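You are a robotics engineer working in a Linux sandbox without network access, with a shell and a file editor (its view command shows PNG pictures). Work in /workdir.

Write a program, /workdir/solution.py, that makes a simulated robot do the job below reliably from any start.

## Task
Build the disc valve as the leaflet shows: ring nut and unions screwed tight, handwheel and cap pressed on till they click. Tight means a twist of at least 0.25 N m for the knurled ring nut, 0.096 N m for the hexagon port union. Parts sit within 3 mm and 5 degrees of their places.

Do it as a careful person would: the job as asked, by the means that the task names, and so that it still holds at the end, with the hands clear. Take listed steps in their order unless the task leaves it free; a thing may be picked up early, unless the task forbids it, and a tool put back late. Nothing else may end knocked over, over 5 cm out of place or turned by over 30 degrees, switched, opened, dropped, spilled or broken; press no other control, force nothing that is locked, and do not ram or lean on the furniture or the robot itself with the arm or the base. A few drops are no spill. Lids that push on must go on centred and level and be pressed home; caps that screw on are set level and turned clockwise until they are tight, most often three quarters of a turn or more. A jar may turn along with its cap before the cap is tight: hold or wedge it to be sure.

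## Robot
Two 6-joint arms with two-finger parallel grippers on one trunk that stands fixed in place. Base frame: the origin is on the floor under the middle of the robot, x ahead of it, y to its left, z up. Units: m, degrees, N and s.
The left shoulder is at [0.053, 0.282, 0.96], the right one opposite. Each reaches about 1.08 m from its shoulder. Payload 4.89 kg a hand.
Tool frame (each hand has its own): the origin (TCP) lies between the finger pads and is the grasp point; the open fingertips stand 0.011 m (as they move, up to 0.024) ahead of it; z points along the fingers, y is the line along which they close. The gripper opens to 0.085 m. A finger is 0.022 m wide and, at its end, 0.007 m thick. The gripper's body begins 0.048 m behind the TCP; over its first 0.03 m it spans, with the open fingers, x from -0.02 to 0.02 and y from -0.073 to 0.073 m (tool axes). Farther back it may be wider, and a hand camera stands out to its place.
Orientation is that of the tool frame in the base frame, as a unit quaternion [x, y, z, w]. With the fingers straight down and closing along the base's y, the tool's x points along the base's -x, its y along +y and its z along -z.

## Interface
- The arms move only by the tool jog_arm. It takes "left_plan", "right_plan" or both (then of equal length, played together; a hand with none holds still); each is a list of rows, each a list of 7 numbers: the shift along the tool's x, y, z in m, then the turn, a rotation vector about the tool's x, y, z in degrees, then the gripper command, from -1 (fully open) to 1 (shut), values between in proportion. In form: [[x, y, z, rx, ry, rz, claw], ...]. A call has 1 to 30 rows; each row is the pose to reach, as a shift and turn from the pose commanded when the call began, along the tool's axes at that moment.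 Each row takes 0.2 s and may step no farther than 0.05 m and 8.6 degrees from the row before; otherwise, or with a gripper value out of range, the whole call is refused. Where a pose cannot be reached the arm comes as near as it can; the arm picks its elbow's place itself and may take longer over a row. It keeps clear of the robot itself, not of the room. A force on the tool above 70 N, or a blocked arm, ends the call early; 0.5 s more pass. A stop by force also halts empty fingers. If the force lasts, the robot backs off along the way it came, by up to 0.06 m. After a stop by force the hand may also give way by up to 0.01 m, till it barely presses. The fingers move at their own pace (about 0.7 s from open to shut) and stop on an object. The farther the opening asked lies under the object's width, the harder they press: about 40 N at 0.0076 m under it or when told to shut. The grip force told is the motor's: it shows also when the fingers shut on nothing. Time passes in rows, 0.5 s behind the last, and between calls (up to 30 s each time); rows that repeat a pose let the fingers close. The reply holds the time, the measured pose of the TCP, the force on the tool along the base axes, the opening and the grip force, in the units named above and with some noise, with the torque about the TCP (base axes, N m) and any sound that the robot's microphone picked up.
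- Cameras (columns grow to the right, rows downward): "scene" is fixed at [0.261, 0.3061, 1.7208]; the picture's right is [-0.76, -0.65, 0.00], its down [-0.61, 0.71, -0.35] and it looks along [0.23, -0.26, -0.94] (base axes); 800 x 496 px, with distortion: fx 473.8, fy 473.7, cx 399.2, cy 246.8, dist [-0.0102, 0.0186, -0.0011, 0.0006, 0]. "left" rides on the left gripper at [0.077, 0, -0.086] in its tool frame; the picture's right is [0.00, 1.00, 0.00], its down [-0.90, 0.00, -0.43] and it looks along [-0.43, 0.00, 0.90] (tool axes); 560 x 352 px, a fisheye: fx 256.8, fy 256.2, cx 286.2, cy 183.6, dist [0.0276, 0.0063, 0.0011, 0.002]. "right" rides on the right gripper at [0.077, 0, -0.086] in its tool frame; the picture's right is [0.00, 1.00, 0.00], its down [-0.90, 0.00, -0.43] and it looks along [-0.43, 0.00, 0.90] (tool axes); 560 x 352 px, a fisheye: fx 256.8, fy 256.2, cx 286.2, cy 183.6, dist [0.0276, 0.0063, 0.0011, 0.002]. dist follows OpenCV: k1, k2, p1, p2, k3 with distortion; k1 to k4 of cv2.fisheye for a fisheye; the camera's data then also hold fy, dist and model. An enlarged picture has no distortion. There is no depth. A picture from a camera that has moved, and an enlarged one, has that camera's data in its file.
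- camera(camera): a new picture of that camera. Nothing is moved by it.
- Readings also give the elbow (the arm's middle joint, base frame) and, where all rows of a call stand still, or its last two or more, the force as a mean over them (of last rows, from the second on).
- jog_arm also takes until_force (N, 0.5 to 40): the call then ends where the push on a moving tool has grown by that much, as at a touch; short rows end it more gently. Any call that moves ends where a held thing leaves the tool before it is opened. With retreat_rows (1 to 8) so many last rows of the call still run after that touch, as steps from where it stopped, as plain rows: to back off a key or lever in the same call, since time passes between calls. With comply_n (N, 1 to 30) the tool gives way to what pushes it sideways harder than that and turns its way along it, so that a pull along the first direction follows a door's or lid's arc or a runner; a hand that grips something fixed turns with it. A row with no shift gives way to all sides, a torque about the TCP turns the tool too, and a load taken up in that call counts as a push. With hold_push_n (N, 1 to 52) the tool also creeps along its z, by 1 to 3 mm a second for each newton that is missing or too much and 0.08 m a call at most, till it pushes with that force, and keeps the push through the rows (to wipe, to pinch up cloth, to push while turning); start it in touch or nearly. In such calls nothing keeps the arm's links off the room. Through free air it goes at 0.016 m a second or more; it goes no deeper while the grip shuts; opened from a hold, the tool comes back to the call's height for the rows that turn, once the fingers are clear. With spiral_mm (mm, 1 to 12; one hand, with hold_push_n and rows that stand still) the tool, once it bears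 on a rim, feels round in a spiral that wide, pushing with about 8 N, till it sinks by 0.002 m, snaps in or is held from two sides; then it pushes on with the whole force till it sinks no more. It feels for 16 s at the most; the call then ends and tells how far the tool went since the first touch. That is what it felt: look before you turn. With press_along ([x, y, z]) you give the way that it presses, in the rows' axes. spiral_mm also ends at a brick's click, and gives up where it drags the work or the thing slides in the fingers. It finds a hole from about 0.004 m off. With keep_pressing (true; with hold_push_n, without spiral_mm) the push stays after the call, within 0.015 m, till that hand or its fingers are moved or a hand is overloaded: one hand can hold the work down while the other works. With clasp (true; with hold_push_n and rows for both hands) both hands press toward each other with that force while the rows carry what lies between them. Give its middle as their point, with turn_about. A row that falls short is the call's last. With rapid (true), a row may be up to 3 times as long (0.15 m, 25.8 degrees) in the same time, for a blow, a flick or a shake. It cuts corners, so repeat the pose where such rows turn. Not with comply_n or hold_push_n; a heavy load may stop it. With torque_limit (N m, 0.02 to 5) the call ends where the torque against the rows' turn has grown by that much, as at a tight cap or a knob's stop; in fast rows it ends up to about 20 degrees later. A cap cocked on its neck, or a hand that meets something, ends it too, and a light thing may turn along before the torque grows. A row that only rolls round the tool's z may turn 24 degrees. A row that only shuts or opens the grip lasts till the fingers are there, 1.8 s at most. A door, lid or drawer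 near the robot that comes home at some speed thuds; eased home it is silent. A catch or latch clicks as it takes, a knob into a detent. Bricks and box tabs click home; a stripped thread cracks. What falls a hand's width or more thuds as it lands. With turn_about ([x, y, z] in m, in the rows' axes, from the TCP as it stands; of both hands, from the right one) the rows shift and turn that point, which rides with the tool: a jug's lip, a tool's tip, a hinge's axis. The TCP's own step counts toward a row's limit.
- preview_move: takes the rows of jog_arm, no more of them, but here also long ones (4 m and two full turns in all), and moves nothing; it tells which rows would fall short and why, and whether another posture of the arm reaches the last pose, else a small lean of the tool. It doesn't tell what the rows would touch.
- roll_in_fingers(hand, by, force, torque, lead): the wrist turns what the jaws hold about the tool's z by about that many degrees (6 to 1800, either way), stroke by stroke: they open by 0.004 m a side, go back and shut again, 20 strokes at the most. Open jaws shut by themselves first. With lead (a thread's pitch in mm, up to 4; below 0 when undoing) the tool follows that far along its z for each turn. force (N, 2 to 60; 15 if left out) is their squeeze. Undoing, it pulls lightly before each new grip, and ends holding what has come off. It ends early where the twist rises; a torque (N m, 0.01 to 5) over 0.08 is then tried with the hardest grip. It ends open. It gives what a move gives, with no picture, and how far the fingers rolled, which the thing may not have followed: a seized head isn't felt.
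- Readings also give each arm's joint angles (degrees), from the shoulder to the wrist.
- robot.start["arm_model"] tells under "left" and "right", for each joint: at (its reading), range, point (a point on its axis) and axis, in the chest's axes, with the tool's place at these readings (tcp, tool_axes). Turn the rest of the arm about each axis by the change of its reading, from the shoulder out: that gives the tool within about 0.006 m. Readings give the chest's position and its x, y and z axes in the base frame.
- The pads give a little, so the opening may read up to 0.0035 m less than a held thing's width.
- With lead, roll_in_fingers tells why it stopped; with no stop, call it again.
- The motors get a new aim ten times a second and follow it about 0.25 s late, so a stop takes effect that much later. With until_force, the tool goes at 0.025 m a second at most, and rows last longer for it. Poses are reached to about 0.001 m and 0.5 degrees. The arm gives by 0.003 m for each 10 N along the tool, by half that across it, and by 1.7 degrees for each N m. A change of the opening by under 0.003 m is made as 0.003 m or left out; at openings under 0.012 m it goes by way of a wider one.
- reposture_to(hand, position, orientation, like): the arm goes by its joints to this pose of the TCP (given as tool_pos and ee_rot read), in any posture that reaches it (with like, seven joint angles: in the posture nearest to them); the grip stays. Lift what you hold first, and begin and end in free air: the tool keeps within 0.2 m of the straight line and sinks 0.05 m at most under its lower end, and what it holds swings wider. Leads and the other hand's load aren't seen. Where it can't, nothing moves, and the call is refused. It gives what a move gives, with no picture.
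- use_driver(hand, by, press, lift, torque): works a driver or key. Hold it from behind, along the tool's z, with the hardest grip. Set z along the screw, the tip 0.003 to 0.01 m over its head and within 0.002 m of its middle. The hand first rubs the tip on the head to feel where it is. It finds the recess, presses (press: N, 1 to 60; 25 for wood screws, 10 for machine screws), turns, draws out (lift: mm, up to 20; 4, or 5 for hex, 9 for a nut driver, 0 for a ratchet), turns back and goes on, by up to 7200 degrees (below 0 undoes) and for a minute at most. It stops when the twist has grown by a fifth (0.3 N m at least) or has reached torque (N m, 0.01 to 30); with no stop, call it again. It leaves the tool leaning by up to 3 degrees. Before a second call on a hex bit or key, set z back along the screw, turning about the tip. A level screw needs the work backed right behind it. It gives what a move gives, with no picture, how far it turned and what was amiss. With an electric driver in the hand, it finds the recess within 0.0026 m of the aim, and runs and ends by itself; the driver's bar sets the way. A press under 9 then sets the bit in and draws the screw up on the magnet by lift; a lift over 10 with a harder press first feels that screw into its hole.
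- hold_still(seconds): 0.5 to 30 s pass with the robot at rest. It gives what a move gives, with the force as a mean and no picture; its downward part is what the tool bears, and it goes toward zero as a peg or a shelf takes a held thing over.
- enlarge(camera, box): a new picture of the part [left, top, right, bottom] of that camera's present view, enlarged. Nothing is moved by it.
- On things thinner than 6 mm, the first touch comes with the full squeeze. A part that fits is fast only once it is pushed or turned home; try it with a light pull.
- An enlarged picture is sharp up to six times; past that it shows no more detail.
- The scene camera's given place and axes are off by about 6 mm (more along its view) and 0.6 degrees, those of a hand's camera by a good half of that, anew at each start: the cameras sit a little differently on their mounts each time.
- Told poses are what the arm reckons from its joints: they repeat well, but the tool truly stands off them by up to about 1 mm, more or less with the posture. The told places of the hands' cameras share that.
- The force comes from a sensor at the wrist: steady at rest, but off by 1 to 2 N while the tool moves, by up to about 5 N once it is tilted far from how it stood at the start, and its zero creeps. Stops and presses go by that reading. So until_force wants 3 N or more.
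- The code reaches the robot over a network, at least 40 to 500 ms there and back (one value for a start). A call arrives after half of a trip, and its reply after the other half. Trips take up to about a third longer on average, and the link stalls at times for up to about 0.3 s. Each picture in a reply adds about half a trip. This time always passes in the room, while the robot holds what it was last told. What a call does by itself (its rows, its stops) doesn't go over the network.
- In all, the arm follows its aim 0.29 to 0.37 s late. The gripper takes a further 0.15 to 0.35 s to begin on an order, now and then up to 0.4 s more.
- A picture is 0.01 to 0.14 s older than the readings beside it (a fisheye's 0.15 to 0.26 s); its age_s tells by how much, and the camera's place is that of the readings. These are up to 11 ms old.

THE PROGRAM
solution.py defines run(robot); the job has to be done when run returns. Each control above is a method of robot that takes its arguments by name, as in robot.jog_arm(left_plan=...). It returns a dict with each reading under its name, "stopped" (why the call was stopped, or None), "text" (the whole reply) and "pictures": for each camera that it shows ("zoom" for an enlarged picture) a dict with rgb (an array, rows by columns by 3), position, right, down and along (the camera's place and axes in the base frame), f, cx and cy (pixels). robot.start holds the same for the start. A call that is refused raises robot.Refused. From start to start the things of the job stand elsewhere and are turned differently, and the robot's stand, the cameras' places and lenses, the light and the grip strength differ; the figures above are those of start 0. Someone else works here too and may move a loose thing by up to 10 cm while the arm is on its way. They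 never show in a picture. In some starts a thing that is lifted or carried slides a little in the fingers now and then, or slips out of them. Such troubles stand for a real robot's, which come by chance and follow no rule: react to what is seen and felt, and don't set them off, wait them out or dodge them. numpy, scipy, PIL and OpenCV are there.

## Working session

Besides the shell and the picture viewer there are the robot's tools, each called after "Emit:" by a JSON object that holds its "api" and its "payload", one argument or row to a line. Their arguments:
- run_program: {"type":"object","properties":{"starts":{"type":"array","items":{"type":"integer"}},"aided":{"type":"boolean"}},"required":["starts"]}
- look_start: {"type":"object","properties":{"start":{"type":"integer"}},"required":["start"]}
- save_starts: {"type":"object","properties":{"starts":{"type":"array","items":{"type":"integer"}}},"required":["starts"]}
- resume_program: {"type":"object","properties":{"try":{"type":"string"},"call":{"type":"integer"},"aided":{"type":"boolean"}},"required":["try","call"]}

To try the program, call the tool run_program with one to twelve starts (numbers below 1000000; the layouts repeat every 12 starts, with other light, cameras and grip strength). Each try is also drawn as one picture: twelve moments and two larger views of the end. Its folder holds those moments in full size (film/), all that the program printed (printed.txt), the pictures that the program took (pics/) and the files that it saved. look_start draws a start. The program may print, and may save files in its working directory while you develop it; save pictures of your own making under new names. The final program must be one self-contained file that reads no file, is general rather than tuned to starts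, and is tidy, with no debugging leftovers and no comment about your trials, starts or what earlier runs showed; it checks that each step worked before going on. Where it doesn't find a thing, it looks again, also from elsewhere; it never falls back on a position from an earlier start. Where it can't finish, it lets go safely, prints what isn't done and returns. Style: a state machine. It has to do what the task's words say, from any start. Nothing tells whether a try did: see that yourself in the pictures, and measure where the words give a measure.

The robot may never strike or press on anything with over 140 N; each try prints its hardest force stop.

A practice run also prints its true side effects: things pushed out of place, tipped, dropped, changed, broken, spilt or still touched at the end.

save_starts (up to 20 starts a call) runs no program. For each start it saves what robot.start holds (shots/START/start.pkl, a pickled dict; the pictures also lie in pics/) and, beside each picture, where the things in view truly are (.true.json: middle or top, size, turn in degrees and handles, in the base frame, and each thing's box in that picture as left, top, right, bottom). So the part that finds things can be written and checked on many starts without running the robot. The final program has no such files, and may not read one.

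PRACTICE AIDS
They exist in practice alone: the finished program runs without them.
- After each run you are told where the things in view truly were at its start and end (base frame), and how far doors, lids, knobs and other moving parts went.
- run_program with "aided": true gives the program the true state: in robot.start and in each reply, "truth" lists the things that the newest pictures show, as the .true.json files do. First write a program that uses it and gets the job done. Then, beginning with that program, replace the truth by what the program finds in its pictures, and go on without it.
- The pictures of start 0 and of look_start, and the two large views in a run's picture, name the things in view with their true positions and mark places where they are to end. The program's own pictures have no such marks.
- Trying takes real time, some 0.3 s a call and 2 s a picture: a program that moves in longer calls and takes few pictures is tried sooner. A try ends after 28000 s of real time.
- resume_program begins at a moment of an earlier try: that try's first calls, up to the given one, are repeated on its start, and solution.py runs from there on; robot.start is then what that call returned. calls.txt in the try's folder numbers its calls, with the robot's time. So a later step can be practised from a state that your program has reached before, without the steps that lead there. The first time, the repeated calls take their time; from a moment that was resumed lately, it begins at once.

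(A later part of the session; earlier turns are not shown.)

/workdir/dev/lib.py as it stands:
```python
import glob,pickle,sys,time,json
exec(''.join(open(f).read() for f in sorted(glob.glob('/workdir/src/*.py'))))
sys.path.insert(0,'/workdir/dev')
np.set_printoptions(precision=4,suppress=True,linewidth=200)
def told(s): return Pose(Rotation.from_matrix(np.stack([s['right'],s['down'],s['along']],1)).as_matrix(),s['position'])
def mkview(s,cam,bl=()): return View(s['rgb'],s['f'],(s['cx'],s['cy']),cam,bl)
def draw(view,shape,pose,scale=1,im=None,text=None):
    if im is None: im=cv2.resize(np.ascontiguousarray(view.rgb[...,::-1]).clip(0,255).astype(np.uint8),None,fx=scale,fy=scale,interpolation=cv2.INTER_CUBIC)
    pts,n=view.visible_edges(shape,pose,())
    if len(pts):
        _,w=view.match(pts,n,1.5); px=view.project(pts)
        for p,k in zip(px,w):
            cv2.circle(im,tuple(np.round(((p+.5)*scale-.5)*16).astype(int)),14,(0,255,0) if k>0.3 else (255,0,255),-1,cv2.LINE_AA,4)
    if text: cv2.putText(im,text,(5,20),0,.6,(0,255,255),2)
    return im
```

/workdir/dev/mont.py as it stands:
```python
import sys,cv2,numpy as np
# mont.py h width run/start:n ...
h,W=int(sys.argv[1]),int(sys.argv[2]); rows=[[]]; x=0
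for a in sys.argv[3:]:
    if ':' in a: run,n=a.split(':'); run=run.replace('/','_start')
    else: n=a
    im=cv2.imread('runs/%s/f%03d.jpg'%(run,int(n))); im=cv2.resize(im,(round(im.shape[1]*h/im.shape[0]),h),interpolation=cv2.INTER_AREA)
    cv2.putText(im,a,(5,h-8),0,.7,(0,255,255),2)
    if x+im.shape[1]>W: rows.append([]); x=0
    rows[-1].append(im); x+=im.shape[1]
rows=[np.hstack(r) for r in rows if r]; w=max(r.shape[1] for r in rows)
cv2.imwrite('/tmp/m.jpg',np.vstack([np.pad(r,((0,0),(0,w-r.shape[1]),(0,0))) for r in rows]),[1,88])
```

```bash
cd /workdir; cat src/g_bench.py
```

```text
# ---------------------------------------------------------------- what stands on the bench

def seek_body(view, ground):
    """The pose and score of the valve body in a view straight down on a bench of about that height."""
    poses, fits = stances(BODY.shape, [0], np.arange(-0.08, 0.081, 0.02)), [(None, 0.0)]
    for spot in blue_spots(view, ground + BODY.shape.height):
        spot = spot - BODY.shape.height * UP
        coarse = view.coarse(spot, 3 * MM)
        found = scan(BODY.shape, poses, [coarse], [coarse.edge_maps], spot, 30 * MM, 3 * MM)
        fits.append(best_fit(BODY.shape, [pose for _, pose in found[:4]], [view], [4, 2.5, 1.5, 1],
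                             [10, 10, 15, 0.02, 0.02, 3]))
    return max(fits, key=lambda fit: fit[1])


def likeness(kind, pose, views):
    """How far (0 to 1) enough of such a thing at this pose shows in its tint, in the best of the views."""
    if not kind.tint:
        return 1.0
    shares = [(view.tinted(kind.tint) & view.cover(kind.shape, pose)).sum()
              / (cv2.contourArea(view.outline(kind.shape, pose)) + 1) for view in views]
    return min(1.0, max(shares) / 0.4)


class Thing:
    """One thing of a kind. Its pose is None while it is lost or held."""

    def __init__(self, kind):
        self.kind, self.shape = kind, kind.shape
        self.pose, self.score = None, 0.0
        self.seen_at = None  # where it was before it was lost
        self.doubtful = True  # whether it is lost, or only a faint sight speaks for its pose

    @property
    def middle(self):
        return self.pose @ self.shape.middle


class Bench:
    """The things that the camera has found, and the search for them."""

    ANY_TILT = np.linspace(0, 180, 13)
    LEVEL = [5, 5, 0.1, 0.02, 0.02, 3]  # the slack of a thing that stands flat on the bench top

    def __init__(self, body):
        self.loose = [Thing(kind) for kind in FIXTURES + SMALL_THINGS]
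        self.body = self.loose[FIXTURES.index(BODY)]
        self.body.pose = body
        self.top, self.facing = body.p[2], body.R
        self.black = None  # the tints of the kit boards
        self.fitted = []  # their poses are in the body's frame
        self.decoys = []  # (kind, pose) of what looked like a thing from afar, but not from near by
        self.walls = []  # the room is taken to end where the leaflet leans back to
        self.footholds = [body.p[:2]]  # places that are known to be over the bench top

    def move(self, thing, group=None, pose=None):
        """Takes the thing out of its group, and puts it into another one at this pose."""
        for former in (self.loose, self.fitted):
            if thing in former:
                former.remove(thing)
        if group is not None:
            group.append(thing)
        thing.pose, thing.doubtful = pose, pose is None

    def dismiss(self, thing):
        """Notes that what is at the thing's place is something else."""
        if thing.pose:
            self.decoys.append((thing.kind, thing.pose))
            thing.seen_at = thing.seen_at if thing.doubtful else thing.middle
            thing.pose, thing.doubtful = None, True

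    def riders(self, body, *but):
        """The shape and pose of the parts on the valve, with the body at this pose."""
        return [(t.shape, body @ t.pose) for t in self.fitted if body and t not in but]

    def solids(self, *but):
        """The shape and pose of everything that is known."""
        return [(t.shape, t.pose) for t in self.loose if t.pose and t not in but] + self.riders(self.body.pose, *but)

    def room(self, points, solids, most=20 * MM, floor=True):
        """How far each point is from the solids and the bench top, up to the most."""
        room = np.minimum(points[..., 2] - self.top, most) if floor else np.full(points.shape[:-1], most)
        flat = points.reshape(-1, 3)
        low, high = flat.min(0, initial=9), flat.max(0, initial=-9)
        for shape, pose in solids:
            middle = pose @ shape.middle
            if norm(middle - np.clip(middle, low, high)) < shape.size + most:
                beyond = np.linalg.norm(points - middle, axis=-1) - shape.size
                near = beyond < most
                room[near] = np.minimum(room[near], np.maximum(shape.distance(pose.inv @ points[near]), beyond[near]))
        return room

    def align(self, view, kinds):
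        """Corrects the camera of a far view, so that it shows such things where they are known to be."""
        known, seen = [], []
        for thing in (thing for thing in self.loose if thing.pose and thing.kind in kinds):
            pose, score = refine(thing.shape, thing.pose, [view], [4, 2.5, 1.5, 1, 0.6], self.LEVEL, self.solids(thing))
            if score > thing.kind.sure and pose.gap(thing.pose)[0] < 8 * MM:
                marks = thing.shape.skin[::math.ceil(len(thing.shape.skin) / 8)]
                known += list(thing.pose @ marks)
                seen += list(unit(view.camera.inv @ (pose @ marks)))
        if known:
            view.camera = solve_camera(view.camera, np.array(known), np.array(seen))

    def take_stock(self, views, centre, reach, kinds, wanted=()):
        """Follows the known things of these kinds and seeks the lost ones, the wanted in any pose.

        A thing that shows neither at its place nor as far round it as it may be moved is taken to be hidden.
        """
        for view in views:
            boards = np.any([view.cover(t.shape, t.pose) for t in self.loose if t.pose and t.kind in BOARDS], axis=0)
            if view.black is None and (boards & view.shown).sum() > 3000:
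                view.black = self.black = np.median(view.tints[boards & view.shown], axis=0)
        self.facing = self.body.pose.R if self.body.pose else self.facing
        things = [thing for thing in self.loose if thing.kind in kinds]
        for thing in things:
            if thing.pose and any(view.shows(thing.middle) for view in views):
                former, thing.seen_at, thing.pose = thing.pose, thing.middle, None
                fits = [self.fit(thing.kind, former, views)]
                if fits[0][0] < thing.score - 0.1:
                    fits += [self.fit(thing.kind, former.shifted(5 * MM * level(60 * k)), views) for k in range(6)]
                self.adopt([thing], fits)
                self.seek([thing], views, thing.seen_at, 0.11, wanted)
                if not thing.pose and thing is not self.body:
                    thing.pose, thing.score = former, 0.0
        self.seek(things, views, centre, reach, wanted)

    def seek(self, things, views, centre, reach, wanted):
        """Seeks the lost ones of these things: the unions last, as any small clutter looks like them."""
        for unions, any_pose in itertools.product((False, True), repeat=2):
            lost = [thing for thing in things if not thing.pose and (thing.kind is UNION) == unions
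                    and (thing.kind in wanted or not any_pose)]
            tilts = self.ANY_TILT if any_pose else [UNION.lying * unions]
            self.adopt(lost, [self.fit(kind, guess, views) for kind in dict.fromkeys(thing.kind for thing in lost)
                              for guess in self.guesses(kind, tilts, views, centre, reach, BOARDS)])

    def suspect(self, thing, views, centre, reach, count):
        """Gives a lost thing a pose that is worth a closer look, another one at each count.

        By turns that is where it was lost or a place on the valve near there, and its best fit, however poor.
        """
        if count % 2 == 0 and self.body.pose and thing.seen_at is not None:
            places = [thing.seen_at] + [self.body.pose @ [x * MM, 0, 0] for x in (0, -50, 50)]
            places = [place for place in places if norm((place - thing.seen_at)[:2]) < 0.11]
            places.sort(key=lambda place: norm((place - thing.seen_at)[:2]))
            pose = Pose(None, places[count // 2 % len(places)]).at_height(self.top)
            while self.room(pose @ thing.shape.surface, self.solids(), floor=False).min() < 0:
                pose = pose.shifted(4 * MM * UP)
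            thing.pose = pose
        else:
            guesses = self.guesses(thing.kind, self.ANY_TILT, views, centre, reach, SUPPORTS)
            self.adopt([thing], [self.fit(thing.kind, guess, views) for guess in guesses
                                 if self.inland(guess.p) > -40 * MM], 0.4)

    def inland(self, point):
        """How far the point lies within the outline of the footholds; below 0 outside."""
        return cv2.pointPolygonTest(cv2.convexHull(np.float32(self.footholds)), point[:2].tolist(), True)

    def guesses(self, kind, tilts, views, centre, reach, supports):
        """Poses at which the views show edges like those of this kind that nothing known explains."""
        shape, large, ground = kind.shape, kind in FIXTURES, np.array([*centre[:2], self.top])
        step = 3 * MM if large else 1.3 * MM
        below = [thing for thing in self.loose if thing.pose and thing.kind in supports and not large]
        known = self.solids(*below) + [(shape, pose) for other, pose in self.decoys if other is kind]
        coarse, maps = [view.coarse(ground, 1.1 * step) for view in views], []
        for view, small in zip(views, coarse):
            gate = cv2.dilate(np.uint8(view.tinted(kind.tint)), np.ones((11, 11)))
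            gate = cv2.resize(gate, small.shown.shape[::-1], interpolation=cv2.INTER_NEAREST) > 0
            for other, pose in known:
                gate &= ~small.cover(other, pose) & ~small.tracing(other, pose, 2.8 * MM)
            maps.append(small.edge_maps * gate)
        poses = stances(shape, tilts, np.arange(0, max((t.shape.height for t in below), default=0) + MM, 8 * MM))
        if max(tilts) > 0:
            unexplained = [layers * ~np.any([view.tracing(t.shape, t.pose, 2.8 * MM) for t in below], axis=0)
                           for view, layers in zip(coarse, maps)]
            return [pose for spot in busy_spots(coarse, unexplained, min(shape.size, 25 * MM), ground, reach, 4)
                    for pose in distinct(scan(shape, poses, coarse, maps, spot, shape.size, step), 6)]
        count = 1 if large else math.ceil(reach / 0.06)
        middles = ((np.arange(count) + 0.5) * 2 / count - 1) * reach
        found = [pair for x, y in itertools.product(middles, middles)
                 for pair in scan(shape, poses, coarse, maps, ground + [x, y, 0], reach / count, step)[:3]]
        return [pose for _, pose in sorted(found, key=lambda pair: -pair[0])[:10]]

    def fit(self, kind, guess, views):
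        """The guess refined, and a score for how well edges and tint agree with the kind."""
        if kind is BODY and angle(guess.R[:, 0], self.facing[:, 0]) > 90:
            guess = guess @ Pose(turn(UP, 180))
        slack, others = [3, 3, 6, 6, 6, 10], self.solids() + self.riders(kind is BODY and guess)
        if kind in FIXTURES:
            guess, slack = Pose(turn(UP, heading(guess.R[:, 0])), guess.p).at_height(self.top), self.LEVEL
        pose, score = refine(kind.shape, guess, views, [2.5, 1.5, 1, 0.6], slack, others)
        return score * likeness(kind, pose, views), kind, pose

    def adopt(self, things, fits, strictness=1.0):
        """Gives the lost things fits that rest on something: the best first, and those near where they were."""
        def stray(thing, pose):
            return 0 if thing.seen_at is None else norm(pose @ thing.shape.middle - thing.seen_at)

        pairs = [(thing, score, pose) for thing in things for score, kind, pose in fits
                 if kind is thing.kind and score > strictness * kind.sure]
        for thing, score, pose in sorted(pairs, key=lambda pair: 0.5 * stray(pair[0], pair[2]) - pair[1]):
            kind = thing.kind
            if not thing.pose and (kind in FIXTURES or self.rests(thing, pose)):
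                thing.pose, thing.score = pose, score
                thing.doubtful = score < 0.42 and (thing.doubtful or stray(thing, pose) > 10 * MM)
                if kind in SUPPORTS:
                    self.footholds += list((pose @ kind.shape.skin)[::8, :2])
                elif kind is LEAFLET:
                    self.walls = self.walls or [(WALL, pose @ Pose(None, [0, 0.21, -1]))]
                elif score > 0.4 and kind is not UNION:
                    self.footholds.append(thing.middle[:2])

    def rests(self, thing, pose):
        """Whether at this pose the thing would lie on something, and in nothing."""
        shape = thing.shape
        rivals = [(t.shape, t.pose) for t in self.loose if t.pose and t.kind not in FIXTURES and t is not thing]
        rivals += [rider for rider in self.riders(self.body.pose) if rider[0] is shape]
        crowded = any(norm(at @ other.middle - pose @ shape.middle) < 0.5 * (other.size + shape.size)
                      for other, at in rivals)
        return not crowded and abs(self.room(pose @ shape.skin, self.solids(thing)).min()) < 6 * MM

    def close_fit(self, thing, views, reach):
        """The pose and score of the thing in close views, within reach of where it was thought to be."""
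        shape, others = thing.shape, self.solids(thing)
        for view in views:  # the hand's shadow falls into close views, so any lightness passes there
            view.black = None if self.black is None else self.black * [0, 1, 1]

        def attempt(guesses, tilt=8):
            fits = [refine(shape, guess, views, [1.5, 1, 0.6, 0.4, 0.25], [3, 3, 3, tilt, tilt, 8], others)
                    for guess in guesses]
            return max(((pose, score * likeness(thing.kind, pose, views) * self.rests(thing, pose)
                         * any(view.shows(pose @ shape.middle) for view in views))
                        for pose, score in fits), key=lambda fit: fit[1])

        def search(heights, reach, known):
            coarse = [view.coarse(ground, 1 * MM) for view in views]
            maps = [view.edge_maps * ~np.any([view.tracing(*solid, 1.2 * MM) for solid in known], axis=0)
                    for view in coarse]
            found = scan(shape, stances(shape, self.ANY_TILT, heights), coarse, maps, ground, reach, 1 * MM)
            return distinct([pair for pair in found[:150] if self.rests(thing, pair[1])], 10)

        ground = np.array([*thing.middle[:2], self.top])
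        pose, score = attempt([thing.pose])
        if score < 0.55 or angle(pose.z, UP) > 8:
            heights = [0] + [t.shape.height for t in self.loose if t.pose and t.kind in SUPPORTS
                             and t.shape.distance(t.pose.inv @ ground) < reach]
            heights.append(max((thing.pose @ shape.skin)[:, 2].min() - self.top, 0))
            heights = np.unique(np.round(np.array(heights) / (4 * MM))) * 4 * MM
            pose, score = attempt([pose] + search(heights, reach, []))
        if score < thing.kind.sure + 0.15:  # it may lean on something, or lie on the valve
            near = [(other, at) for other, at in others
                    if other is not LEAFLET.shape and other.distance(at.inv @ ground) < 2 * reach]
            highest = max([(at @ other.skin)[:, 2].max() - self.top for other, at in near], default=0)
            pose, score = attempt([pose] + search(np.arange(0, highest + 3 * MM, 5 * MM), 1.4 * reach, near))
        if thing.kind is UNION:  # it may be the other way round, or lie on a flat of its hexagon
            flats = [turn(UP, heading(pose.z) + end) @ turn([0, 1, 0], 90) @ turn(UP, 30) for end in (0, 180)]
            flat = attempt([Pose(R, pose @ shape.middle - R @ shape.middle + side * MM * axis)
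                            for R in flats for axis in R.T for side in (-1.5, 1.5)], 0.02)
            upended = pose @ Pose(turn([1, 0, 0], 180), 24 * MM * UP)
            pose, score = max(flat, attempt([pose, upended, flat[0]]), key=lambda fit: fit[1])
        if thing.kind is SEAT and pose.z[2] < 0:
            pose = pose.turned(turn(pose.R[:, 0], 180), pose @ shape.middle)
        for tilt in (0, thing.kind.lying, 180):
            axis = tipped(pose.z, tilt)
            if angle(axis, pose.z) < 5:
                guess = pose.turned(turn_onto(pose.z, axis), pose @ shape.middle)
                settled = refine(shape, guess, views, FINE, [2, 2, 2, 0.02, 0.02, 5], others)
                pose = settled[0] if settled[1] > score - 0.05 else pose
        return pose, score

    def follow_neighbours(self, thing, views):
        """Corrects the poses of what stands next to the thing, from close views of it."""
        for other in self.loose:
            if (other.pose and other is not thing and other.kind not in (LEAFLET, BODY)
                    and other.shape.distance(other.pose.inv @ thing.middle) < 38 * MM):
                slack = [1.5, 1.5, 0.1, 0.02, 0.02, 0.2] if other.kind in FIXTURES else [1.5, 1.5, 1.5, 3, 3, 3]
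                pose, score = refine(other.shape, other.pose, views, [2.5, 1.5, 1, 0.6], slack, self.solids(other))
                if score > other.kind.sure + 0.1:
                    other.pose = pose

    def follow_body(self, view):
        """Corrects the body's pose from a close view; tells whether the body was about where expected."""
        body = self.body
        guesses = [body.pose.turned(turn(UP, change), body.pose.p) for change in (0, -6, 6, -14, 14)]
        pose, score = best_fit(body.shape, guesses, [view], [3, 2] + FINE, [3, 3, 0.2, 0.02, 0.02, 3],
                               self.solids(body))
        if score > BODY.sure:
            body.pose = Pose(turn(UP, heading(pose.R[:, 0])), pose.p).at_height(self.top)
        return score > BODY.sure

    def follow_part(self, part, view, place, heights):
        """Measures how the part sits at that place of the valve; tells whether it is there, and upright."""
        body, shape = self.body.pose, part.shape
        guesses = [body @ Pose(turn(UP, spin), [place, 0, height * MM]) for height in heights
                   for spin in np.arange(0, shape.period or 1, 10)]
        attempt = lambda tilt: best_fit(shape, guesses, [view], FINE, [0.3, 0.3, 6, tilt, tilt, 10], self.solids(part))
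        pose, score = attempt(3)
        if angle(pose.z, UP) > 2 and (upright := attempt(0.3))[1] > score - 0.05:
            pose, score = upright
        pose = body.inv @ pose
        seen = score > part.kind.sure + 0.1 and norm(pose.p[:2] - [place, 0]) < 2 * MM and angle(pose.z, UP) < 8
        if seen:
            part.pose = pose
        return seen
```

```bash
cd /workdir; python3 dev/mont.py 400 1300 030/68:7 8 9 68 69 70 71 72; cat dev/rp.py; ls runs/030_start68 | head -20
```

```text
exec(open('/workdir/dev/data.py').read())
def replay(run,call):
    """job at that state, with snap/go replaced by the saved pictures"""
    C=[l.split() for l in open(f'/workdir/runs/{run}/calls.txt')]; enl=[int(c[0]) for c in C if c[-1]=='enlarge']; P=pics(run); assert len(P)==len(enl)
    queue=[p for e,p in zip(enl,P) if e>call]; job=state(run,call); h=job.hand
    def sync():
        h.pose=camera_of(queue[0])@h.told_mount.inv
    def snap(point,radius): sync(); return getpic(queue.pop(0))
    h.snap=snap; job.go=lambda goal: sync(); h.grip=lambda o: setattr(h,'opening',o)
    return job
def stock(b): return ', '.join('%s %s'%(KN[t.kind],'%.0f'%(t.score*100) if t.pose else 'LOST') for t in b.loose)
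def calls_of(run,name): return [int(c) for c in re.findall(r'== %s .*?call (\d+)'%name,open(f'/workdir/runs/{run}/log.txt').read())]
Thing.seen_at=None; Bench.black=None
Planner.caution=0.; Bench.walls=[]; Planner.tried=[]
Thing.doubtful=False
calls.txt
f001.jpg
f002.jpg
f003.jpg
f004.jpg
f005.jpg
f006.jpg
f007.jpg
f008.jpg
f009.jpg
f010.jpg
f011.jpg
f012.jpg
f013.jpg
f014.jpg
f015.jpg
f016.jpg
f017.jpg
f018.jpg
f019.jpg
```

View /tmp/m.jpg

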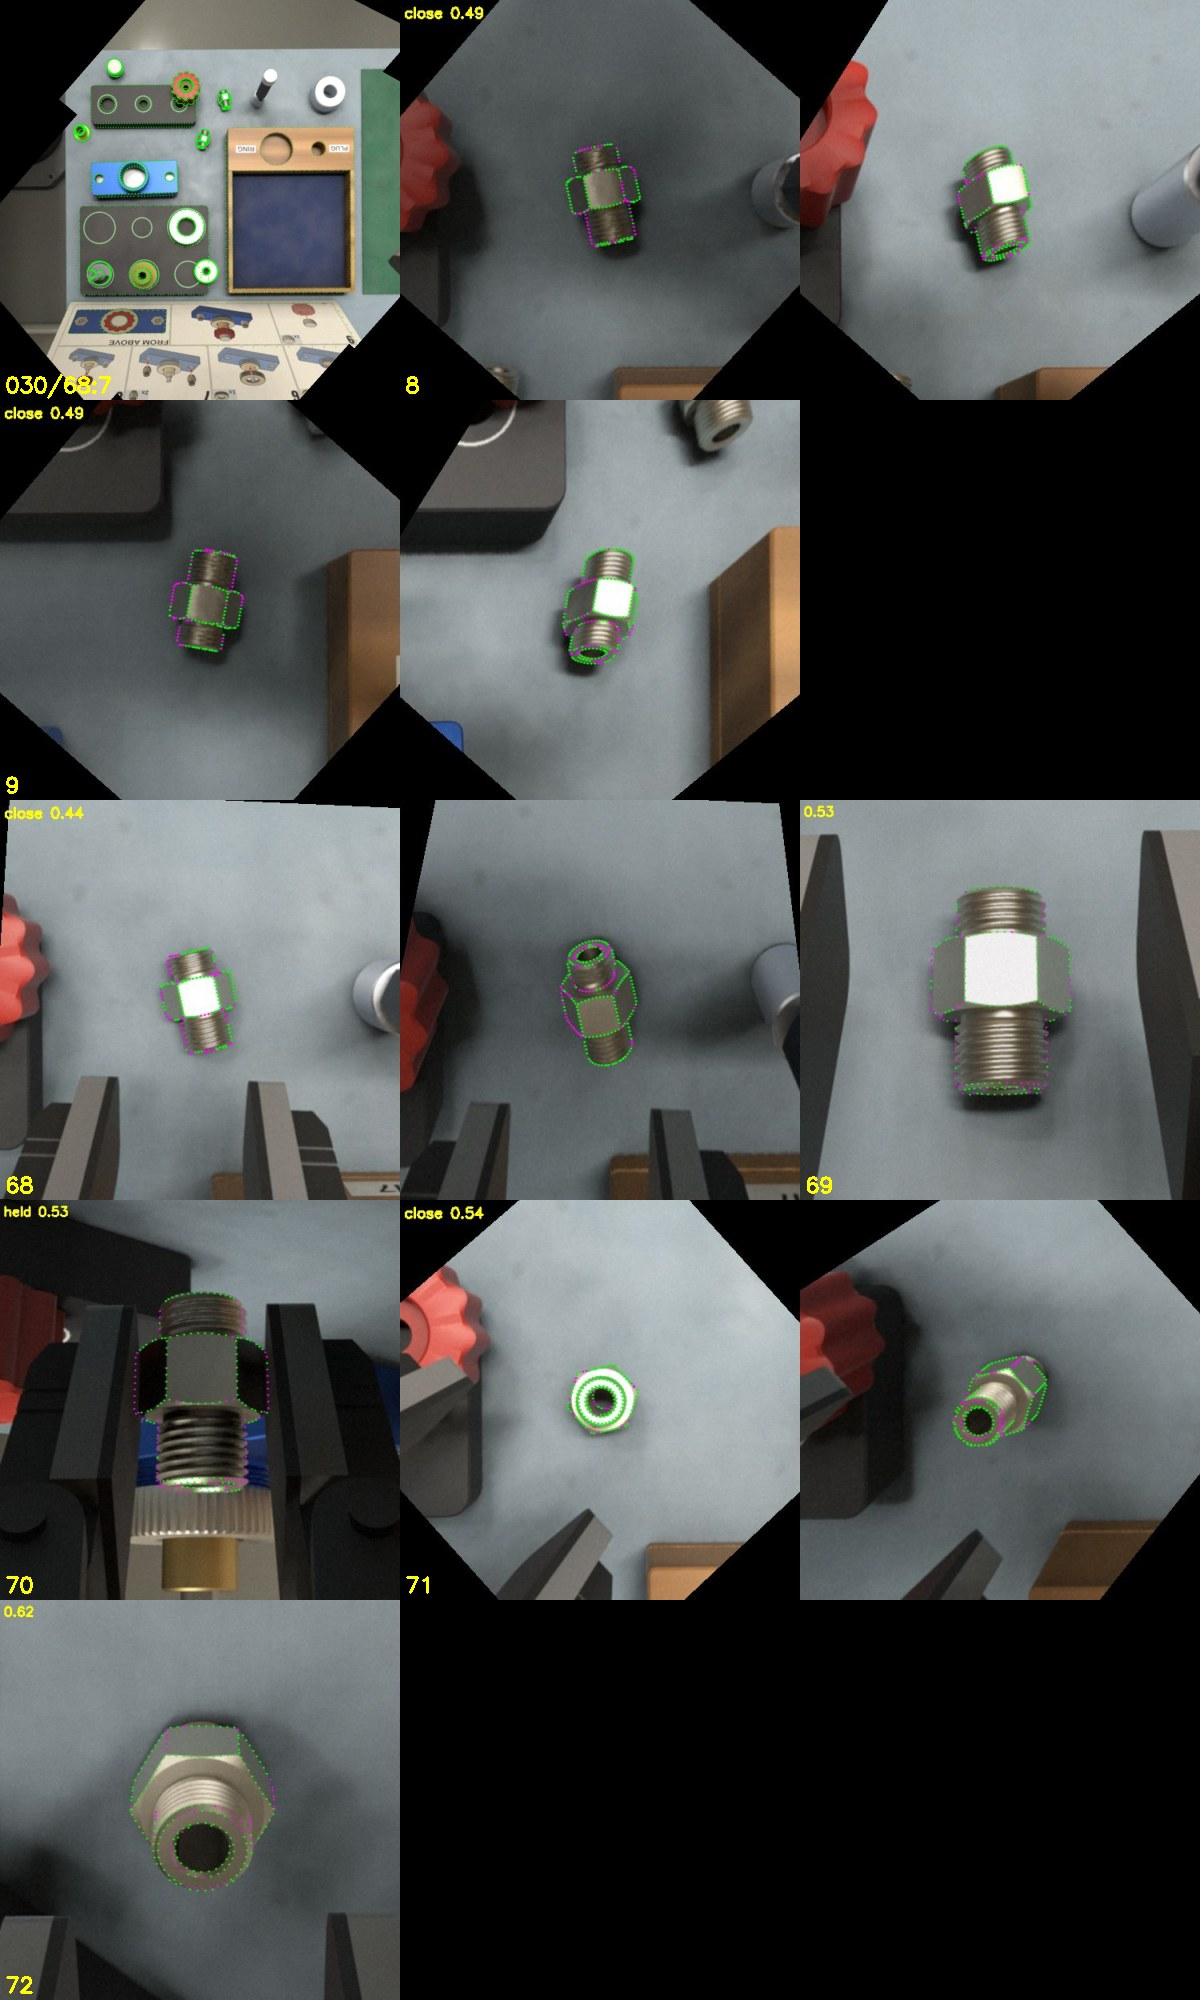

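```bash
cd /workdir; cat src/i_job.py
```

```text
# ---------------------------------------------------------------- the job

class Job:
    """The state machine. A state does one thing, checks that it worked, and returns the next state."""

    MOST_VISITS = 30  # to one state within one step of the leaflet

    def __init__(self, robot):
        self.robot = robot
        self.hands = [Hand(robot, "left"), Hand(robot, "right")]
        self.hand = self.helper = self.bench = self.planner = None
        self.calibrated = False
        self.todo = list(STEPS)
        self.visits = collections.Counter()
        self.searches = 0  # surveys since a part was last found
        self.part = self.grasp = None
        self.rest = None  # where the held part is set down
        self.chances = 0  # how often it is still offered to the valve before that
        self.secured = False  # whether it has been felt to be tight or pressed home
        self.way_back = None  # of the other hand, while that is at the valve

    def run(self, state):
        while state:
            self.visits[state.__name__] += 1
            if self.visits[state.__name__] > self.MOST_VISITS or sum(hand.knocks for hand in self.hands) > 2:
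                state = self.give_up
            try:
                state = state()
            except (Trouble, self.robot.Refused) as trouble:
                print(f"{state.__name__}: {trouble}")
                state = None if state in (self.finish, self.give_up) else self.recover

    # ------------------------------------------------------------ helpers

    @property
    def kind(self):
        return self.todo[0][0]

    def site(self, height=0.0):
        """The point on the axis of the part's place, so many mm above the bench."""
        return self.bench.body.pose @ [self.todo[0][1], 0, height * MM]

    @property
    def height(self):
        """How high (mm) the foot of the part on the valve was last seen."""
        return self.part.pose.p[2] / MM

    def missing(self):
        """The parts in doubt that have to be found before the work goes on.

        At first that is any of them, as the hand must not come down on a part that it does not know of.
        When the search drags on, one of the kind that is due will do.
        """
        kinds = dict(self.todo[:1] if self.searches > 3 else self.todo)
        parts = [thing for thing in self.bench.loose if thing.kind in kinds]
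        missing = [thing for thing in parts if thing.doubtful]
        busy = self.hand.load or self.part in self.bench.fitted
        return [] if busy or (self.searches > 8 and missing != parts) else missing

    def across_body(self):
        """The yaw nearest the present one at which the camera has the body side on."""
        return self.hand.yaw + wrap(heading(self.bench.body.pose.R[:, 1]) - self.hand.yaw, 180)

    def holds(self):
        return self.hand.load and abs(self.hand.opening - self.grasp.width + 1.5 * MM) < 4 * MM

    def go(self, goal):
        require(way := self.planner.route(goal), "there is no free way for the hand")
        arrived = self.hand.play(way)
        self.planner.caution += 15 * MM * (not arrived and not self.hand.stopped)
        require(self.holds() or not self.hand.load, f"the {self.kind.name} has left the fingers")
        require(arrived, "the hand was stopped on its way")

    def look_at_loose(self, thing):
        """Measures a loose thing from two sides. It stays in doubt unless it showed in the middle of the views."""
        hand, bench, views = self.hand, self.bench, []
        for lean in (-22, 8):
            self.go(self.planner.viewpoint(thing.middle, lean, 0.19, hand.yaw, thing))
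            views.append(hand.map_view(thing.middle, 0.055, 0.22 * MM))
        pose, score = bench.close_fit(thing, views, 30 * MM)
        if score < min(thing.kind.sure + 0.11, 0.38):
            bench.dismiss(thing)
            raise Trouble(f"the {thing.kind.name} is not where it was")
        thing.doubtful = norm(pose @ thing.shape.middle - thing.middle) > 15 * MM
        thing.pose = pose
        if not thing.doubtful:
            self.searches = 0
            bench.follow_neighbours(thing, views)

    def look_at_body(self):
        """Measures the body's pose anew; tells whether it was about where expected."""
        bench, hand = self.bench, self.hand
        if bench.follow_body(hand.view(bench.body.pose @ (24 * MM * UP), 0.076)):
            return True
        centre = bench.body.pose.p
        bench.take_stock([hand.map_view(centre, 0.19, 0.7 * MM)], centre, 0.13, [BODY])
        require(bench.body.pose, "the valve body is not where it was")
        return False

    def look_in_hand(self):
        """Measures how the part sits in the fingers, where it may have slid."""
        hand, shape = self.hand, self.kind.shape
        middle = hand.held @ shape.middle
        view = hand.view(hand.pose @ middle, shape.size + 12 * MM)
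        view.camera, view.blockers = hand.mount, [(gripper(hand.opening + 1 * MM), Pose())]
        slack = [1.5, 0.3, 1, 0.5, 2, 5]
        spun = [hand.held @ Pose(turn(UP, spin)) for spin in np.arange(0, shape.period or 1, 15)]
        held, score = best_fit(shape, spun, [view], FINE, slack)
        if score < self.kind.sure + 0.2 or held.gap(hand.held)[0] > 1 * MM:
            slid = [held.turned(turn([0, 1, 0], pitch), middle).shifted([x * MM, 0, z * MM])
                    for x, z, pitch in itertools.product((0, -4, 4), (0, 4, 9), (0, -12, 12))]
            fits = [refine(shape, guess, [view], [2.5] + FINE, [3, 0.3, 3, 0.5, 8, 8]) for guess in slid]
            held, score = max(fits + [(held, score)], key=lambda fit: fit[1] - 8 * norm(fit[0] @ shape.middle - middle))
        hand.held = held
        return score > self.kind.sure

    def look_at_part(self, low, high):
        """Seeks the part on the valve, with its foot between these heights (mm)."""
        shape = self.kind.shape
        view = self.hand.view(self.site((low + high) / 2) + shape.middle, shape.size + (8 + (high - low) / 2) * MM)
        return self.bench.follow_part(self.part, view, self.todo[0][1], np.arange(low, high + 1, 2))

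    def plan_help(self, tools):
        """The first of the tool poses that lets the other hand get to the body, and that hand's way there."""
        self.helper.grip(0)
        for tool in tools[:6]:
            swept = [tool.shifted(24 * MM * UP)] + [tool @ Pose(turn(UP, degrees)) for degrees in (0, 20, 40)]
            if way := Planner(self.helper, self.bench, self.hand, swept).steadying():
                return tool, way
        return tools[0], None

    def withdraw_helper(self):
        """Takes the other hand back along the way that it came."""
        if self.way_back:
            helper, way = self.helper, self.way_back
            helper.rise(8 * MM)
            nearest = int(np.argmin([pose.gap(helper.pose)[0] for pose in way[:-1]]))
            require(helper.glide(way[nearest]) and helper.play(way[nearest:]), "the other hand cannot get back")
            self.way_back = None

    # ------------------------------------------------------------ states

    def find_body(self):
        """Looks down towards each blue patch of the scene, then from other places, until the body shows.

        The room is not known yet, so the hands stay between where they began and the robot.
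        """
        between = np.mean([self.robot.start[hand.side + "_tool_pos"] for hand in self.hands], axis=0)
        ground = between * [0.85, 0.85, 1] - 0.3 * UP
        for hand in self.hands:
            require(hand.glide(hand.pose.at_height(max(hand.pose.p[2], ground[2] + 0.4))), "a hand cannot rise")
        scene = self.robot.camera(camera="scene")["pictures"]["scene"]
        spots = blue_spots(overhead([scene], camera_of(scene), ground, 0.45, 3 * MM), ground[2] + 24 * MM)
        for spot in spots + [ground + [0, y, 0] for y in (0, -0.2, 0.2)]:
            spot = np.array([*spot[:2], ground[2]])
            hand, helper = sorted(self.hands, key=lambda hand: norm(spot - hand.linkage.points[0]))
            yaw = heading(spot - hand.linkage.points[0]) + 40 * (self.visits["find_body"] - 1)
            tool = hand.lookout(np.clip(spot, ground - 0.07, ground + 0.07), yaw)
            if hand.linkage.solve([tool])[1][0] < 4:
                continue
            require(helper.glide(helper.parked(0), 35 * MM) and hand.glide(tool, 35 * MM, 2),
                    "a hand was stopped on its way")
            view = hand.map_view(spot, 0.4, 1.5 * MM)
            body, score = seek_body(view, ground[2])
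            if score > BODY.sure + 0.05:
                self.hand, self.helper, self.bench = hand, helper, Bench(body)
                self.bench.take_stock([view], body.p, 0.36, FIXTURES)
                return self.make_room
        raise Trouble("the valve body is not in sight")

    def make_room(self):
        """Swings the other arm aside, as far as the wall allows."""
        hand, helper, bench = self.hand, self.helper, self.bench
        planner = Planner(helper, bench, hand, [hand.pose])
        goals = [helper.parked(swing) for swing in (35, 25, 15) if bench.walls]
        ways = (planner.route(goal) for goal in goals if planner.is_free([goal], bench.solids(), 14 * MM))
        if way := next(filter(None, ways), None):
            require(helper.play(way), "the other hand was stopped on its way")
        self.planner = Planner(hand, bench, helper, [helper.pose])
        return self.calibrate

    def calibrate(self):
        """Finds how the camera sits on the hand, from views of the body from several sides."""
        hand, bench, sightings = self.hand, self.bench, []
        body, yaw = bench.body, hand.yaw + wrap(self.across_body() - hand.yaw, 90)
        for change, lean in ((0, 0), (0, 22), (0, -25), (105, 0), (-105, 0)):
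            self.go(self.planner.viewpoint(body.middle, lean, 0.205, yaw + change, body))
            view = hand.view(body.middle, 0.085)
            guesses = [body.pose] + [body.pose.shifted((7, 14)[k % 2] * MM * level(30 * k)) for k in range(12)]
            pose, score = best_fit(body.shape, guesses, [view], [4, 3, 2] + FINE, [20, 20, 20, 3, 3, 3])
            require(score > BODY.sure, "the valve body is not where it was")
            sightings.append((hand.pose, view.camera.inv @ pose))
        marks = np.array([[-60, 0, 24], [60, 0, 24], [0, 25, 24], [0, -25, 24]]) * MM
        mount, pose, error = solve_mount(hand.told_mount, sightings, marks)
        require(error < 0.4, "the views of the valve body disagree")
        hand.mount, bench.top, self.calibrated = mount, pose.p[2], True
        body.pose = Pose(turn(UP, heading(pose.R[:, 0])), pose.p)
        return self.survey

    def survey(self):
        """Maps the bench from two lookouts; while that finds nothing, from ever other ones."""
        bench, hand, searches = self.bench, self.hand, self.searches
        self.searches += 1
        centre = np.array([*np.mean(bench.footholds, axis=0), bench.top])
        centre += 0.12 * (searches > 1) * level(137 * searches)
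        yaw = heading(centre - hand.linkage.points[0]) - 45 + 50 * searches
        views = []
        for change, aside in ((0, -0.08), (90, 0.08)):
            self.go(self.planner.lookout(centre, yaw + change, aside))
            views.append(hand.map_view(centre, 0.32, 0.65 * MM))
        if searches % 4 == 3:
            bench.decoys.clear()
        bench.align(views[0], [BODY])
        bench.take_stock(views[:1], centre, 0.32, SUPPORTS)
        bench.align(views[1], SUPPORTS)
        bench.take_stock(views, centre, 0.32, FIXTURES)
        bench.take_stock(views, centre, 0.32, SMALL_THINGS, [kind for kind, _ in self.todo])
        if lost := [thing for thing in self.missing() if not thing.pose]:
            bench.suspect(self.part if self.part in lost else lost[0], views, centre, 0.32, searches)
        return self.choose

    def choose(self):
        """Decides what the present step needs next."""
        bench = self.bench
        if not self.todo:
            return self.finish
        if not bench.body.pose:
            return self.survey
        if self.hand.load:
            return self.place if self.chances else self.set_down
        if self.part in bench.fitted:
            return self.check
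        if missing := self.missing():
            return self.confirm if any(thing.pose for thing in missing) else self.survey
        self.part = min((thing for thing in bench.loose if thing.kind is self.kind and not thing.doubtful),
                        key=lambda thing: (thing is not self.part, norm(thing.middle - self.site())))
        return self.inspect

    def confirm(self):
        """Takes a close look at a part that has shown only faintly."""
        thing = next(thing for thing in self.missing() if thing.pose)
        try:
            self.look_at_loose(thing)
        except Trouble:
            self.bench.dismiss(thing)
            raise
        return self.choose

    def inspect(self):
        """Measures the part and plans how to take it."""
        bench, part = self.bench, self.part
        self.look_at_loose(part)
        if part.doubtful:
            return self.inspect
        if norm(part.pose.p - self.site(self.kind.home)) < 2 * MM and angle(part.pose.z, UP) < 4:
            bench.move(part, bench.fitted, bench.body.pose.inv @ part.pose)
            return self.check
        self.grasp, rest = self.planner.plan(part, self.site())
        self.rest, self.chances = (rest, 0) if rest else (part.pose, 3)
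        return self.pick

    def pick(self):
        """Takes the part, after a last look that it has not been moved."""
        hand, part, grasp, others = self.hand, self.part, self.grasp, self.bench.solids(self.part)
        hand.grip(grasp.opening)
        self.go(grasp.hover)
        view = hand.view(part.middle, part.shape.size + 10 * MM)
        pose, score = refine(part.shape, part.pose, [view], FINE, [0.4, 0.4, 0.2, 0.3, 0.3, 1], others)
        shown = len(view.visible_edges(part.shape, part.pose, others)[0]) > 40
        if shown and (score < part.kind.sure or pose.gap(part.pose)[0] > 2 * MM):
            return self.inspect
        self.planner.tried.append(grasp.tool)
        hand.feel_towards(grasp.tool, 6)
        require(hand.pose.gap(grasp.tool)[0] < 2 * MM, f"the fingers met something above the {part.kind.name}")
        hand.load, hand.held = part.shape, hand.pose.inv @ part.pose
        hand.grip(0)
        require(self.holds(), f"the fingers did not shut on the {part.kind.name}")
        self.bench.move(part)
        return self.choose

    def set_down(self):
        """Leaves the held part where it can be taken in a better way."""
        hand, shape, planner = self.hand, self.kind.shape, self.planner
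        tool = self.rest @ hand.held.inv
        self.go(tool.shifted(25 * MM * UP))
        if self.look_in_hand():
            corrected = hand.carrying(self.rest, tool.R)
            if planner.is_free([corrected], self.bench.solids(), -1 * MM):
                tool = corrected
        require(hand.glide(tool.shifted(12 * MM * UP), 5 * MM), "the hand was stopped on its way")
        hand.feel_towards(tool.shifted(-2 * MM * UP), 4)
        require(self.holds(), f"the {self.kind.name} has left the fingers")
        pose = hand.pose @ hand.held
        if angle(pose.z, UP) < 30:
            pose = Pose(turn_onto(pose.z, UP) @ pose.R, [*pose.p[:2], (pose @ shape.skin)[:, 2].min()])
        hand.let_go(self.grasp.width + 12 * MM)
        hand.rise(40 * MM)
        self.bench.move(self.part, self.bench.loose, pose)
        return self.inspect

    def place(self):
        """Lines the held part up over its place and lowers it there."""
        hand, kind, planner = self.hand, self.kind, self.planner
        self.chances, hand.clicks = self.chances - 1, 0
        yaw, stroke = self.across_body(), 0
        if kind.pitch:
            yaw, stroke = planner.sweep(self.site(kind.home) + hand.held.p[2] * UP, self.grasp.width)
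        fitting = lambda: planner.fitting(kind, self.site(), hand.held, self.grasp.width, yaw)
        for _ in range(4):
            require(tool := fitting(), f"the {kind.name} cannot be fitted as it is held")
            self.go(tool.shifted((kind.entry + 12) * MM * UP))
            if not self.look_in_hand():
                return self.choose
            if self.look_at_body() and fitting() and np.less(tool.gap(fitting()), (4 * MM, 4)).all():
                break
        else:
            raise Trouble(f"the {kind.name} does not stay lined up")
        tool = fitting()
        require(hand.glide(tool.shifted((kind.entry + 12) * MM * UP), 5 * MM, 1), "the hand was stopped on its way")
        beyond = 0 if kind in (SEAT, BEARING) else 2
        hand.feel_towards(tool.shifted((kind.let_go - beyond) * MM * UP), 9)
        require(self.holds(), f"the {kind.name} has left the fingers")
        if hand.pose.p[2] - tool.p[2] > (kind.let_go + (4 if kind is BONNET else 1.5)) * MM:
            print(f"place: the {kind.name} does not go in")
            hand.glide(tool.shifted((kind.entry + 12) * MM * UP), 8 * MM)
            return self.choose
        if kind.pitch:
            stroke -= abs(wrap(hand.yaw - yaw))
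            hand.play([hand.pose.turned(turn(UP, -degrees), hand.pose @ hand.held.p)
                       for degrees in np.arange(8, stroke + 9, 8)[:-1]] or [hand.pose], hold_push_n=4, torque_limit=0.1)
        self.leave_on_valve(kind.home if kind in (SEAT, BEARING) else kind.let_go)
        hand.rise(12 * MM)
        return self.check

    def leave_on_valve(self, height):
        self.hand.let_go(self.grasp.width + (5.5 if self.kind is UNION else 9) * MM)
        self.bench.move(self.part, self.bench.fitted, Pose(None, [self.todo[0][1], 0, height * MM]))
        self.secured = False

    def check(self):
        """Looks how the part sits on the valve, and decides whether the step is done."""
        bench, kind = self.bench, self.kind
        yaw = self.across_body() + 180 * (self.visits["check"] > 3)
        self.go(self.planner.viewpoint(self.site(kind.home) + kind.shape.middle, 0, 0.18 + kind.shape.height / 2,
                                       yaw, bench.body, *bench.fitted))
        if not self.look_at_body():
            return self.check
        if not (self.look_at_part(kind.home - 1, kind.home + 6) or self.look_at_part(kind.home + 7, kind.entry + 2)):
            bench.move(self.part, bench.loose, bench.body.pose @ self.part.pose)
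            return self.inspect
        above = self.height - kind.home
        if kind.pitch:
            done, remedy = self.secured and above < 2, self.screw if above < 7 else None
        elif kind in (HANDWHEEL, CAP):
            done, remedy = self.secured and above < (3 if self.hand.clicks else 1.5), self.press
        else:
            done = above < (1.5 if kind.press else 2.5) and angle(self.part.pose.z, UP) < 4
            remedy = self.press if kind.press else None
        if done:
            self.todo.pop(0)
            self.visits.clear()
            self.part, self.planner.caution, self.planner.tried = None, 0.0, []
            return self.choose
        if remedy and (self.visits["check"] % 5 or above < 2):
            return remedy
        bench.move(self.part, bench.loose, bench.body.pose @ self.part.pose)
        return self.inspect

    def screw(self):
        """Runs the part down its thread, stroke by stroke, until it stalls on its seat."""
        hand, kind = self.hand, self.kind
        width, tips = kind.hold[0] * MM, kind.hold[1] * MM + tip_reach(kind.hold[0] * MM)
        opening, idle_strokes = width + (5.5 if kind is UNION else 10) * MM, 0
        yaw, stroke = self.planner.sweep(self.site(kind.home) + tips * UP, opening)
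        grasp = lambda: Pose(tool_axes(yaw), self.site(self.height) + tips * UP)
        hand.grip(opening)
        self.go(grasp().shifted(12 * MM * UP))
        while idle_strokes < 3:
            before = self.height
            require(hand.glide(grasp().shifted(8 * MM * UP), 5 * MM) and not hand.feel_towards(grasp(), 8),
                    f"the fingers met something above the {kind.name}")
            hand.grip(0)
            require(abs(hand.opening - width) < 4 * MM, f"the fingers did not shut on the {kind.name}")
            last = (before - kind.home) / kind.pitch * 360 < stroke + 120
            stalled = not hand.play(hand.rolls(stroke, 7 if last else 15), hold_push_n=4, torque_limit=0.09)
            hand.grip(opening)
            hand.rise(13 * MM)
            back = hand.rolls(20 - (yaw - hand.yaw + 20) % 360, 22)
            require(hand.play(back + back[-1:] * 2), "the hand was stopped in turning")
            if not (self.look_at_body() and self.look_at_part(before - 2, before)):
                return self.check
            sank = before - self.height > 0.3 * kind.pitch * stroke / 360
            if self.height < kind.home + 1 and (stalled or not sank):
                return self.line_up
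            idle_strokes += not sank
        return self.check

    def line_up(self):
        """Brings the fingers over the seated part's grip. For the nut, the other hand holds the body down."""
        hand, helper, kind, body = self.hand, self.helper, self.kind, self.bench.body.pose
        width, tips = (size * MM for size in kind.wrench)
        along = heading(body.R[:, 0])
        yaws = along + (heading(self.part.pose.R[:, 0]) + np.arange(0, 360, 60) if kind is UNION
                        else 15 + np.arange(0, 360, 30))
        hand.grip(width + (7 if kind is UNION else 10) * MM)
        tools = self.planner.uprights(self.site(self.height) + (tips + tip_reach(width)) * UP,
                                      sorted(yaws, key=lambda yaw: abs(wrap(yaw - 15 - along, 180))),
                                      hand.opening, self.part)
        tool, way = self.plan_help(tools) if kind is NUT else (tools[0], None)
        self.grasp = Grasp(tool, width, hand.opening, tool.shifted(24 * MM * UP))
        self.go(self.grasp.hover)
        if way:
            self.way_back = way[::-1] + [helper.pose] * 3
            require(helper.play(way), "the other hand was stopped on its way")
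            helper.tare()
            require(helper.feel_towards(way[-1].shifted(-12 * MM * UP), 4) and helper.bear_down(20, keep_pressing=True),
                    "the other hand does not bear on the valve body")
        return self.tighten

    def tighten(self):
        """Gives the seated part its full twist, measured at the wrist.

        Where the body is not held and may turn along, the hand pushes it onto the bench meanwhile.
        """
        hand, kind, grasp = self.hand, self.kind, self.grasp
        hand.tare(4)
        require(not hand.feel_towards(grasp.tool, 8), f"the fingers met something above the {kind.name}")
        hand.grip(0)
        require(abs(hand.opening - grasp.width) < 3 * MM, f"the fingers did not shut on the {kind.name}")
        push = {} if self.way_back else {"hold_push_n": 12 if kind is NUT else 9}
        self.secured = hand.twist_to(kind.twist, **push) and hand.pose.p[2] > grasp.tool.p[2] - 2.3 * MM
        hand.grip(grasp.opening)
        self.withdraw_helper()
        hand.rise(20 * MM)
        return self.check

    def press(self):
        """Pushes the part home with the fingertips, harder at each try."""
        hand, (opening, force) = self.hand, self.kind.press
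        hand.grip(opening * MM)
        top = self.site(self.height) + (self.kind.shape.height + tip_reach(hand.opening)) * UP
        tool = self.planner.uprights(top, self.across_body() + np.array([0, 180, 90, 270]), hand.opening,
                                     self.bench.body, *self.bench.fitted)[0]
        self.go(tool.shifted(8 * MM * UP))
        hand.tare()
        require(hand.feel_towards(tool.shifted(-4 * MM * UP), 4) and abs(hand.pose.p[2] - top[2]) < 3 * MM,
                f"the top of the {self.kind.name} was not felt")
        hand.bear_down(min(force * (0.8 + 0.2 * self.visits["press"]), 42))
        hand.rise(15 * MM)
        self.secured = hand.clicks > 0 or self.visits["press"] > 2
        return self.check

    def recover(self):
        """Gets the hands clear after trouble, and finds out what has become of the part."""
        hand, bench = self.hand, self.bench
        if not self.calibrated:
            return self.find_body
        hand.rest()
        if hand.load and not self.holds():
            over_site = bench.body.pose and norm((hand.pose @ hand.held.p - self.site())[:2]) < 6 * MM
            if over_site:
                self.leave_on_valve(self.kind.let_go)
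            else:
                self.part.seen_at = hand.pose.at_height(bench.top).p
                hand.let_go(hand.opening + 6 * MM)
                bench.move(self.part, bench.loose)
        elif not hand.load and hand.claw == 1:
            hand.grip(hand.opening + 6 * MM)
        self.withdraw_helper()
        if hand.pose.p[2] < bench.top + 0.14:
            hand.rise(40 * MM)
        else:
            over_bench = [*np.mean(bench.footholds, axis=0), bench.top + 0.3]
            hand.glide(hand.pose.shifted(0.3 * (over_bench - hand.pose.p)))
        return self.survey

    def finish(self):
        print("The valve is built.")
        self.hand.glide(self.hand.pose.at_height(self.bench.top + 0.25))

    def give_up(self):
        """Lets go of the part on the bench, clears the hand and tells what is left to do."""
        print("Not done:", ", ".join(kind.name for kind, _ in self.todo))
        hand = self.hand
        self.withdraw_helper()
        if hand and hand.load:
            tool = self.rest @ hand.held.inv
            self.go(tool.shifted(25 * MM * UP))
            hand.feel_towards(tool.shifted(-5 * MM * UP), 4)
        if hand:
            hand.let_go(hand.opening + 8 * MM)
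            hand.glide(hand.pose.at_height(max(hand.pose.p[2], self.bench.top + 0.25)))


def run(robot):
    job = Job(robot)
    job.run(job.find_body)
```

```bash
cd /workdir; grep -n "stock" runs/030_start68/log.txt | cut -c1-700; cat dev/data.py | head -60; cat dev/b1.py
```

```text
2:  10.0     stock eaflet 68, e body 59, e case 68,  board 57,  board 51, dwheel LOST, bonnet LOST,  gauge LOST, ng nut LOST, seat LOST, pindle LOST, earing LOST,  gauge LOST, cap LOST,  union LOST,  union LOST
13:  55.8     stock eaflet 52, e body 70, e case 62,  board 60,  board 48, dwheel 49, bonnet 53,  gauge LOST, ng nut 82, seat 53, pindle 45, earing 60,  gauge LOST, cap 46,  union 38,  union 27
exec(open('/workdir/dev/lib.py').read())
def load(i,run='021'):
    D=pickle.load(open(f'/workdir/runs/{run}_start{i}/data.pkl','rb')); D['M']=Pose(*D['mount']); D['B']=Pose(*D['body']); return D
def mosaic(D,S,target,reach=.3,px=.0006,M=None):
    tool=Pose(*S[0]['tool']); tool=Pose(camera_R(S[0])@D['told'][0].T,tool.p)
    v=overhead(S,tool@(M or D['M']),target,reach,px); v.blockers.append((gripper(S[0]['opening']),tool)); return v
def camera_R(s): return told(s).R
KD=dict(leaflet=LEAFLET,body=BODY,case=CASE,big=LARGE_BOARD,small=SMALL_BOARD,wheel=HANDWHEEL,bonnet=BONNET,ring=RING_GAUGE,nut=NUT,seat=SEAT,spindle=SPINDLE,bearing=BEARING,plug=PLUG_GAUGE,union=UNION,cap=CAP)
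SH={n:k.shape for n,k in KD.items()}; KN={k:n for n,k in KD.items()}
NAME=dict(seat='white valve seat',spindle='slotted valve spindle',bearing='bronze thrust bearing',bonnet='brass valve bonnet',nut='knurled ring nut',wheel='red valve handwheel',cap='white handwheel cap',union='hexagon port union',body='blue valve body',leaflet='disc valve leaflet',case='wooden gauge case',big='black kit board',small='black kit board',ring='steel ring gauge',plug='steel plug gauge')
def truths(D,n):
    T=D['T'][NAME[n]]
    if n in('big','small'): T=[t for t in T if (t['size'][0]>.18)==(n=='big')]
    return T
def miss(D,n,P):
    best=None
    for t in truths(D,n):
        c=np.array(t['centre']); m=P@SH[n].middle
        if n=='leaflet': m=P@[0,.0965,.1325]
        if n=='body': m=P@[0,0,.019]
        e=(norm(m-c)*1000,angle(P.z,UP)-t['tilt'])
        if best is None or e[0]<best[0]: best=e
    return best
def pics(run):
    import os
    out=[]
    for f in sorted(glob.glob(f'/workdir/runs/{run}/pics/*_zoom.json')):
        d=json.load(open(f)); d['file']=f[:-5]+'.png'; out.append(d)
    return out
def getpic(d): return dict(d,rgb=cv2.imread(d['file'])[...,::-1])
def state(run,call):
    src=open('/workdir/dev/hook.py').read(); g=dict(globals()); g['_KINDS']={k.name:k for k in FIXTURES+SMALL_THINGS+(Kind('wall',WALL),)}
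    exec(src[src.index('def _dec('):src.index('def _err(')],g)
    n,root,memo,_=pickle.load(open(f'/workdir/runs/{run}/st_{call:04d}.pkl','rb')); return g['_dec'](root,memo,{},None)
exec(open('/workdir/dev/rp.py').read())
runs=sorted(r.split('/')[-1] for r in glob.glob('/workdir/runs/02[678]_start*') if not r.endswith('t53'))
for i in map(int,sys.argv[1].split(',')):
  for run in runs[i::int(sys.argv[2]) if len(sys.argv)>2 else 2]:
    n=int(run.split('start')[1]); D=load(n%12); call=calls_of(run,'survey')[0]
    job=replay(run,call); b=job.bench; b.decoys=[]; t0=time.time(); job.survey()
    out=[]
    for t in b.loose:
        k=KN[t.kind]
        if k in('leaflet','body','case','big','small'): continue
        if not t.pose: out.append(k+' LOST'); continue
        e=miss(D,k,t.pose)
        if e[0]>6 or k=='union': out.append('%s %.0f(%.0fmm)'%(k,t.score*100,e[0]))
    print(run,n%12,'body %.1f'%miss(D,'body',b.body.pose)[0],', '.join(out),'%.0fs'%(time.time()-t0),flush=True)
```

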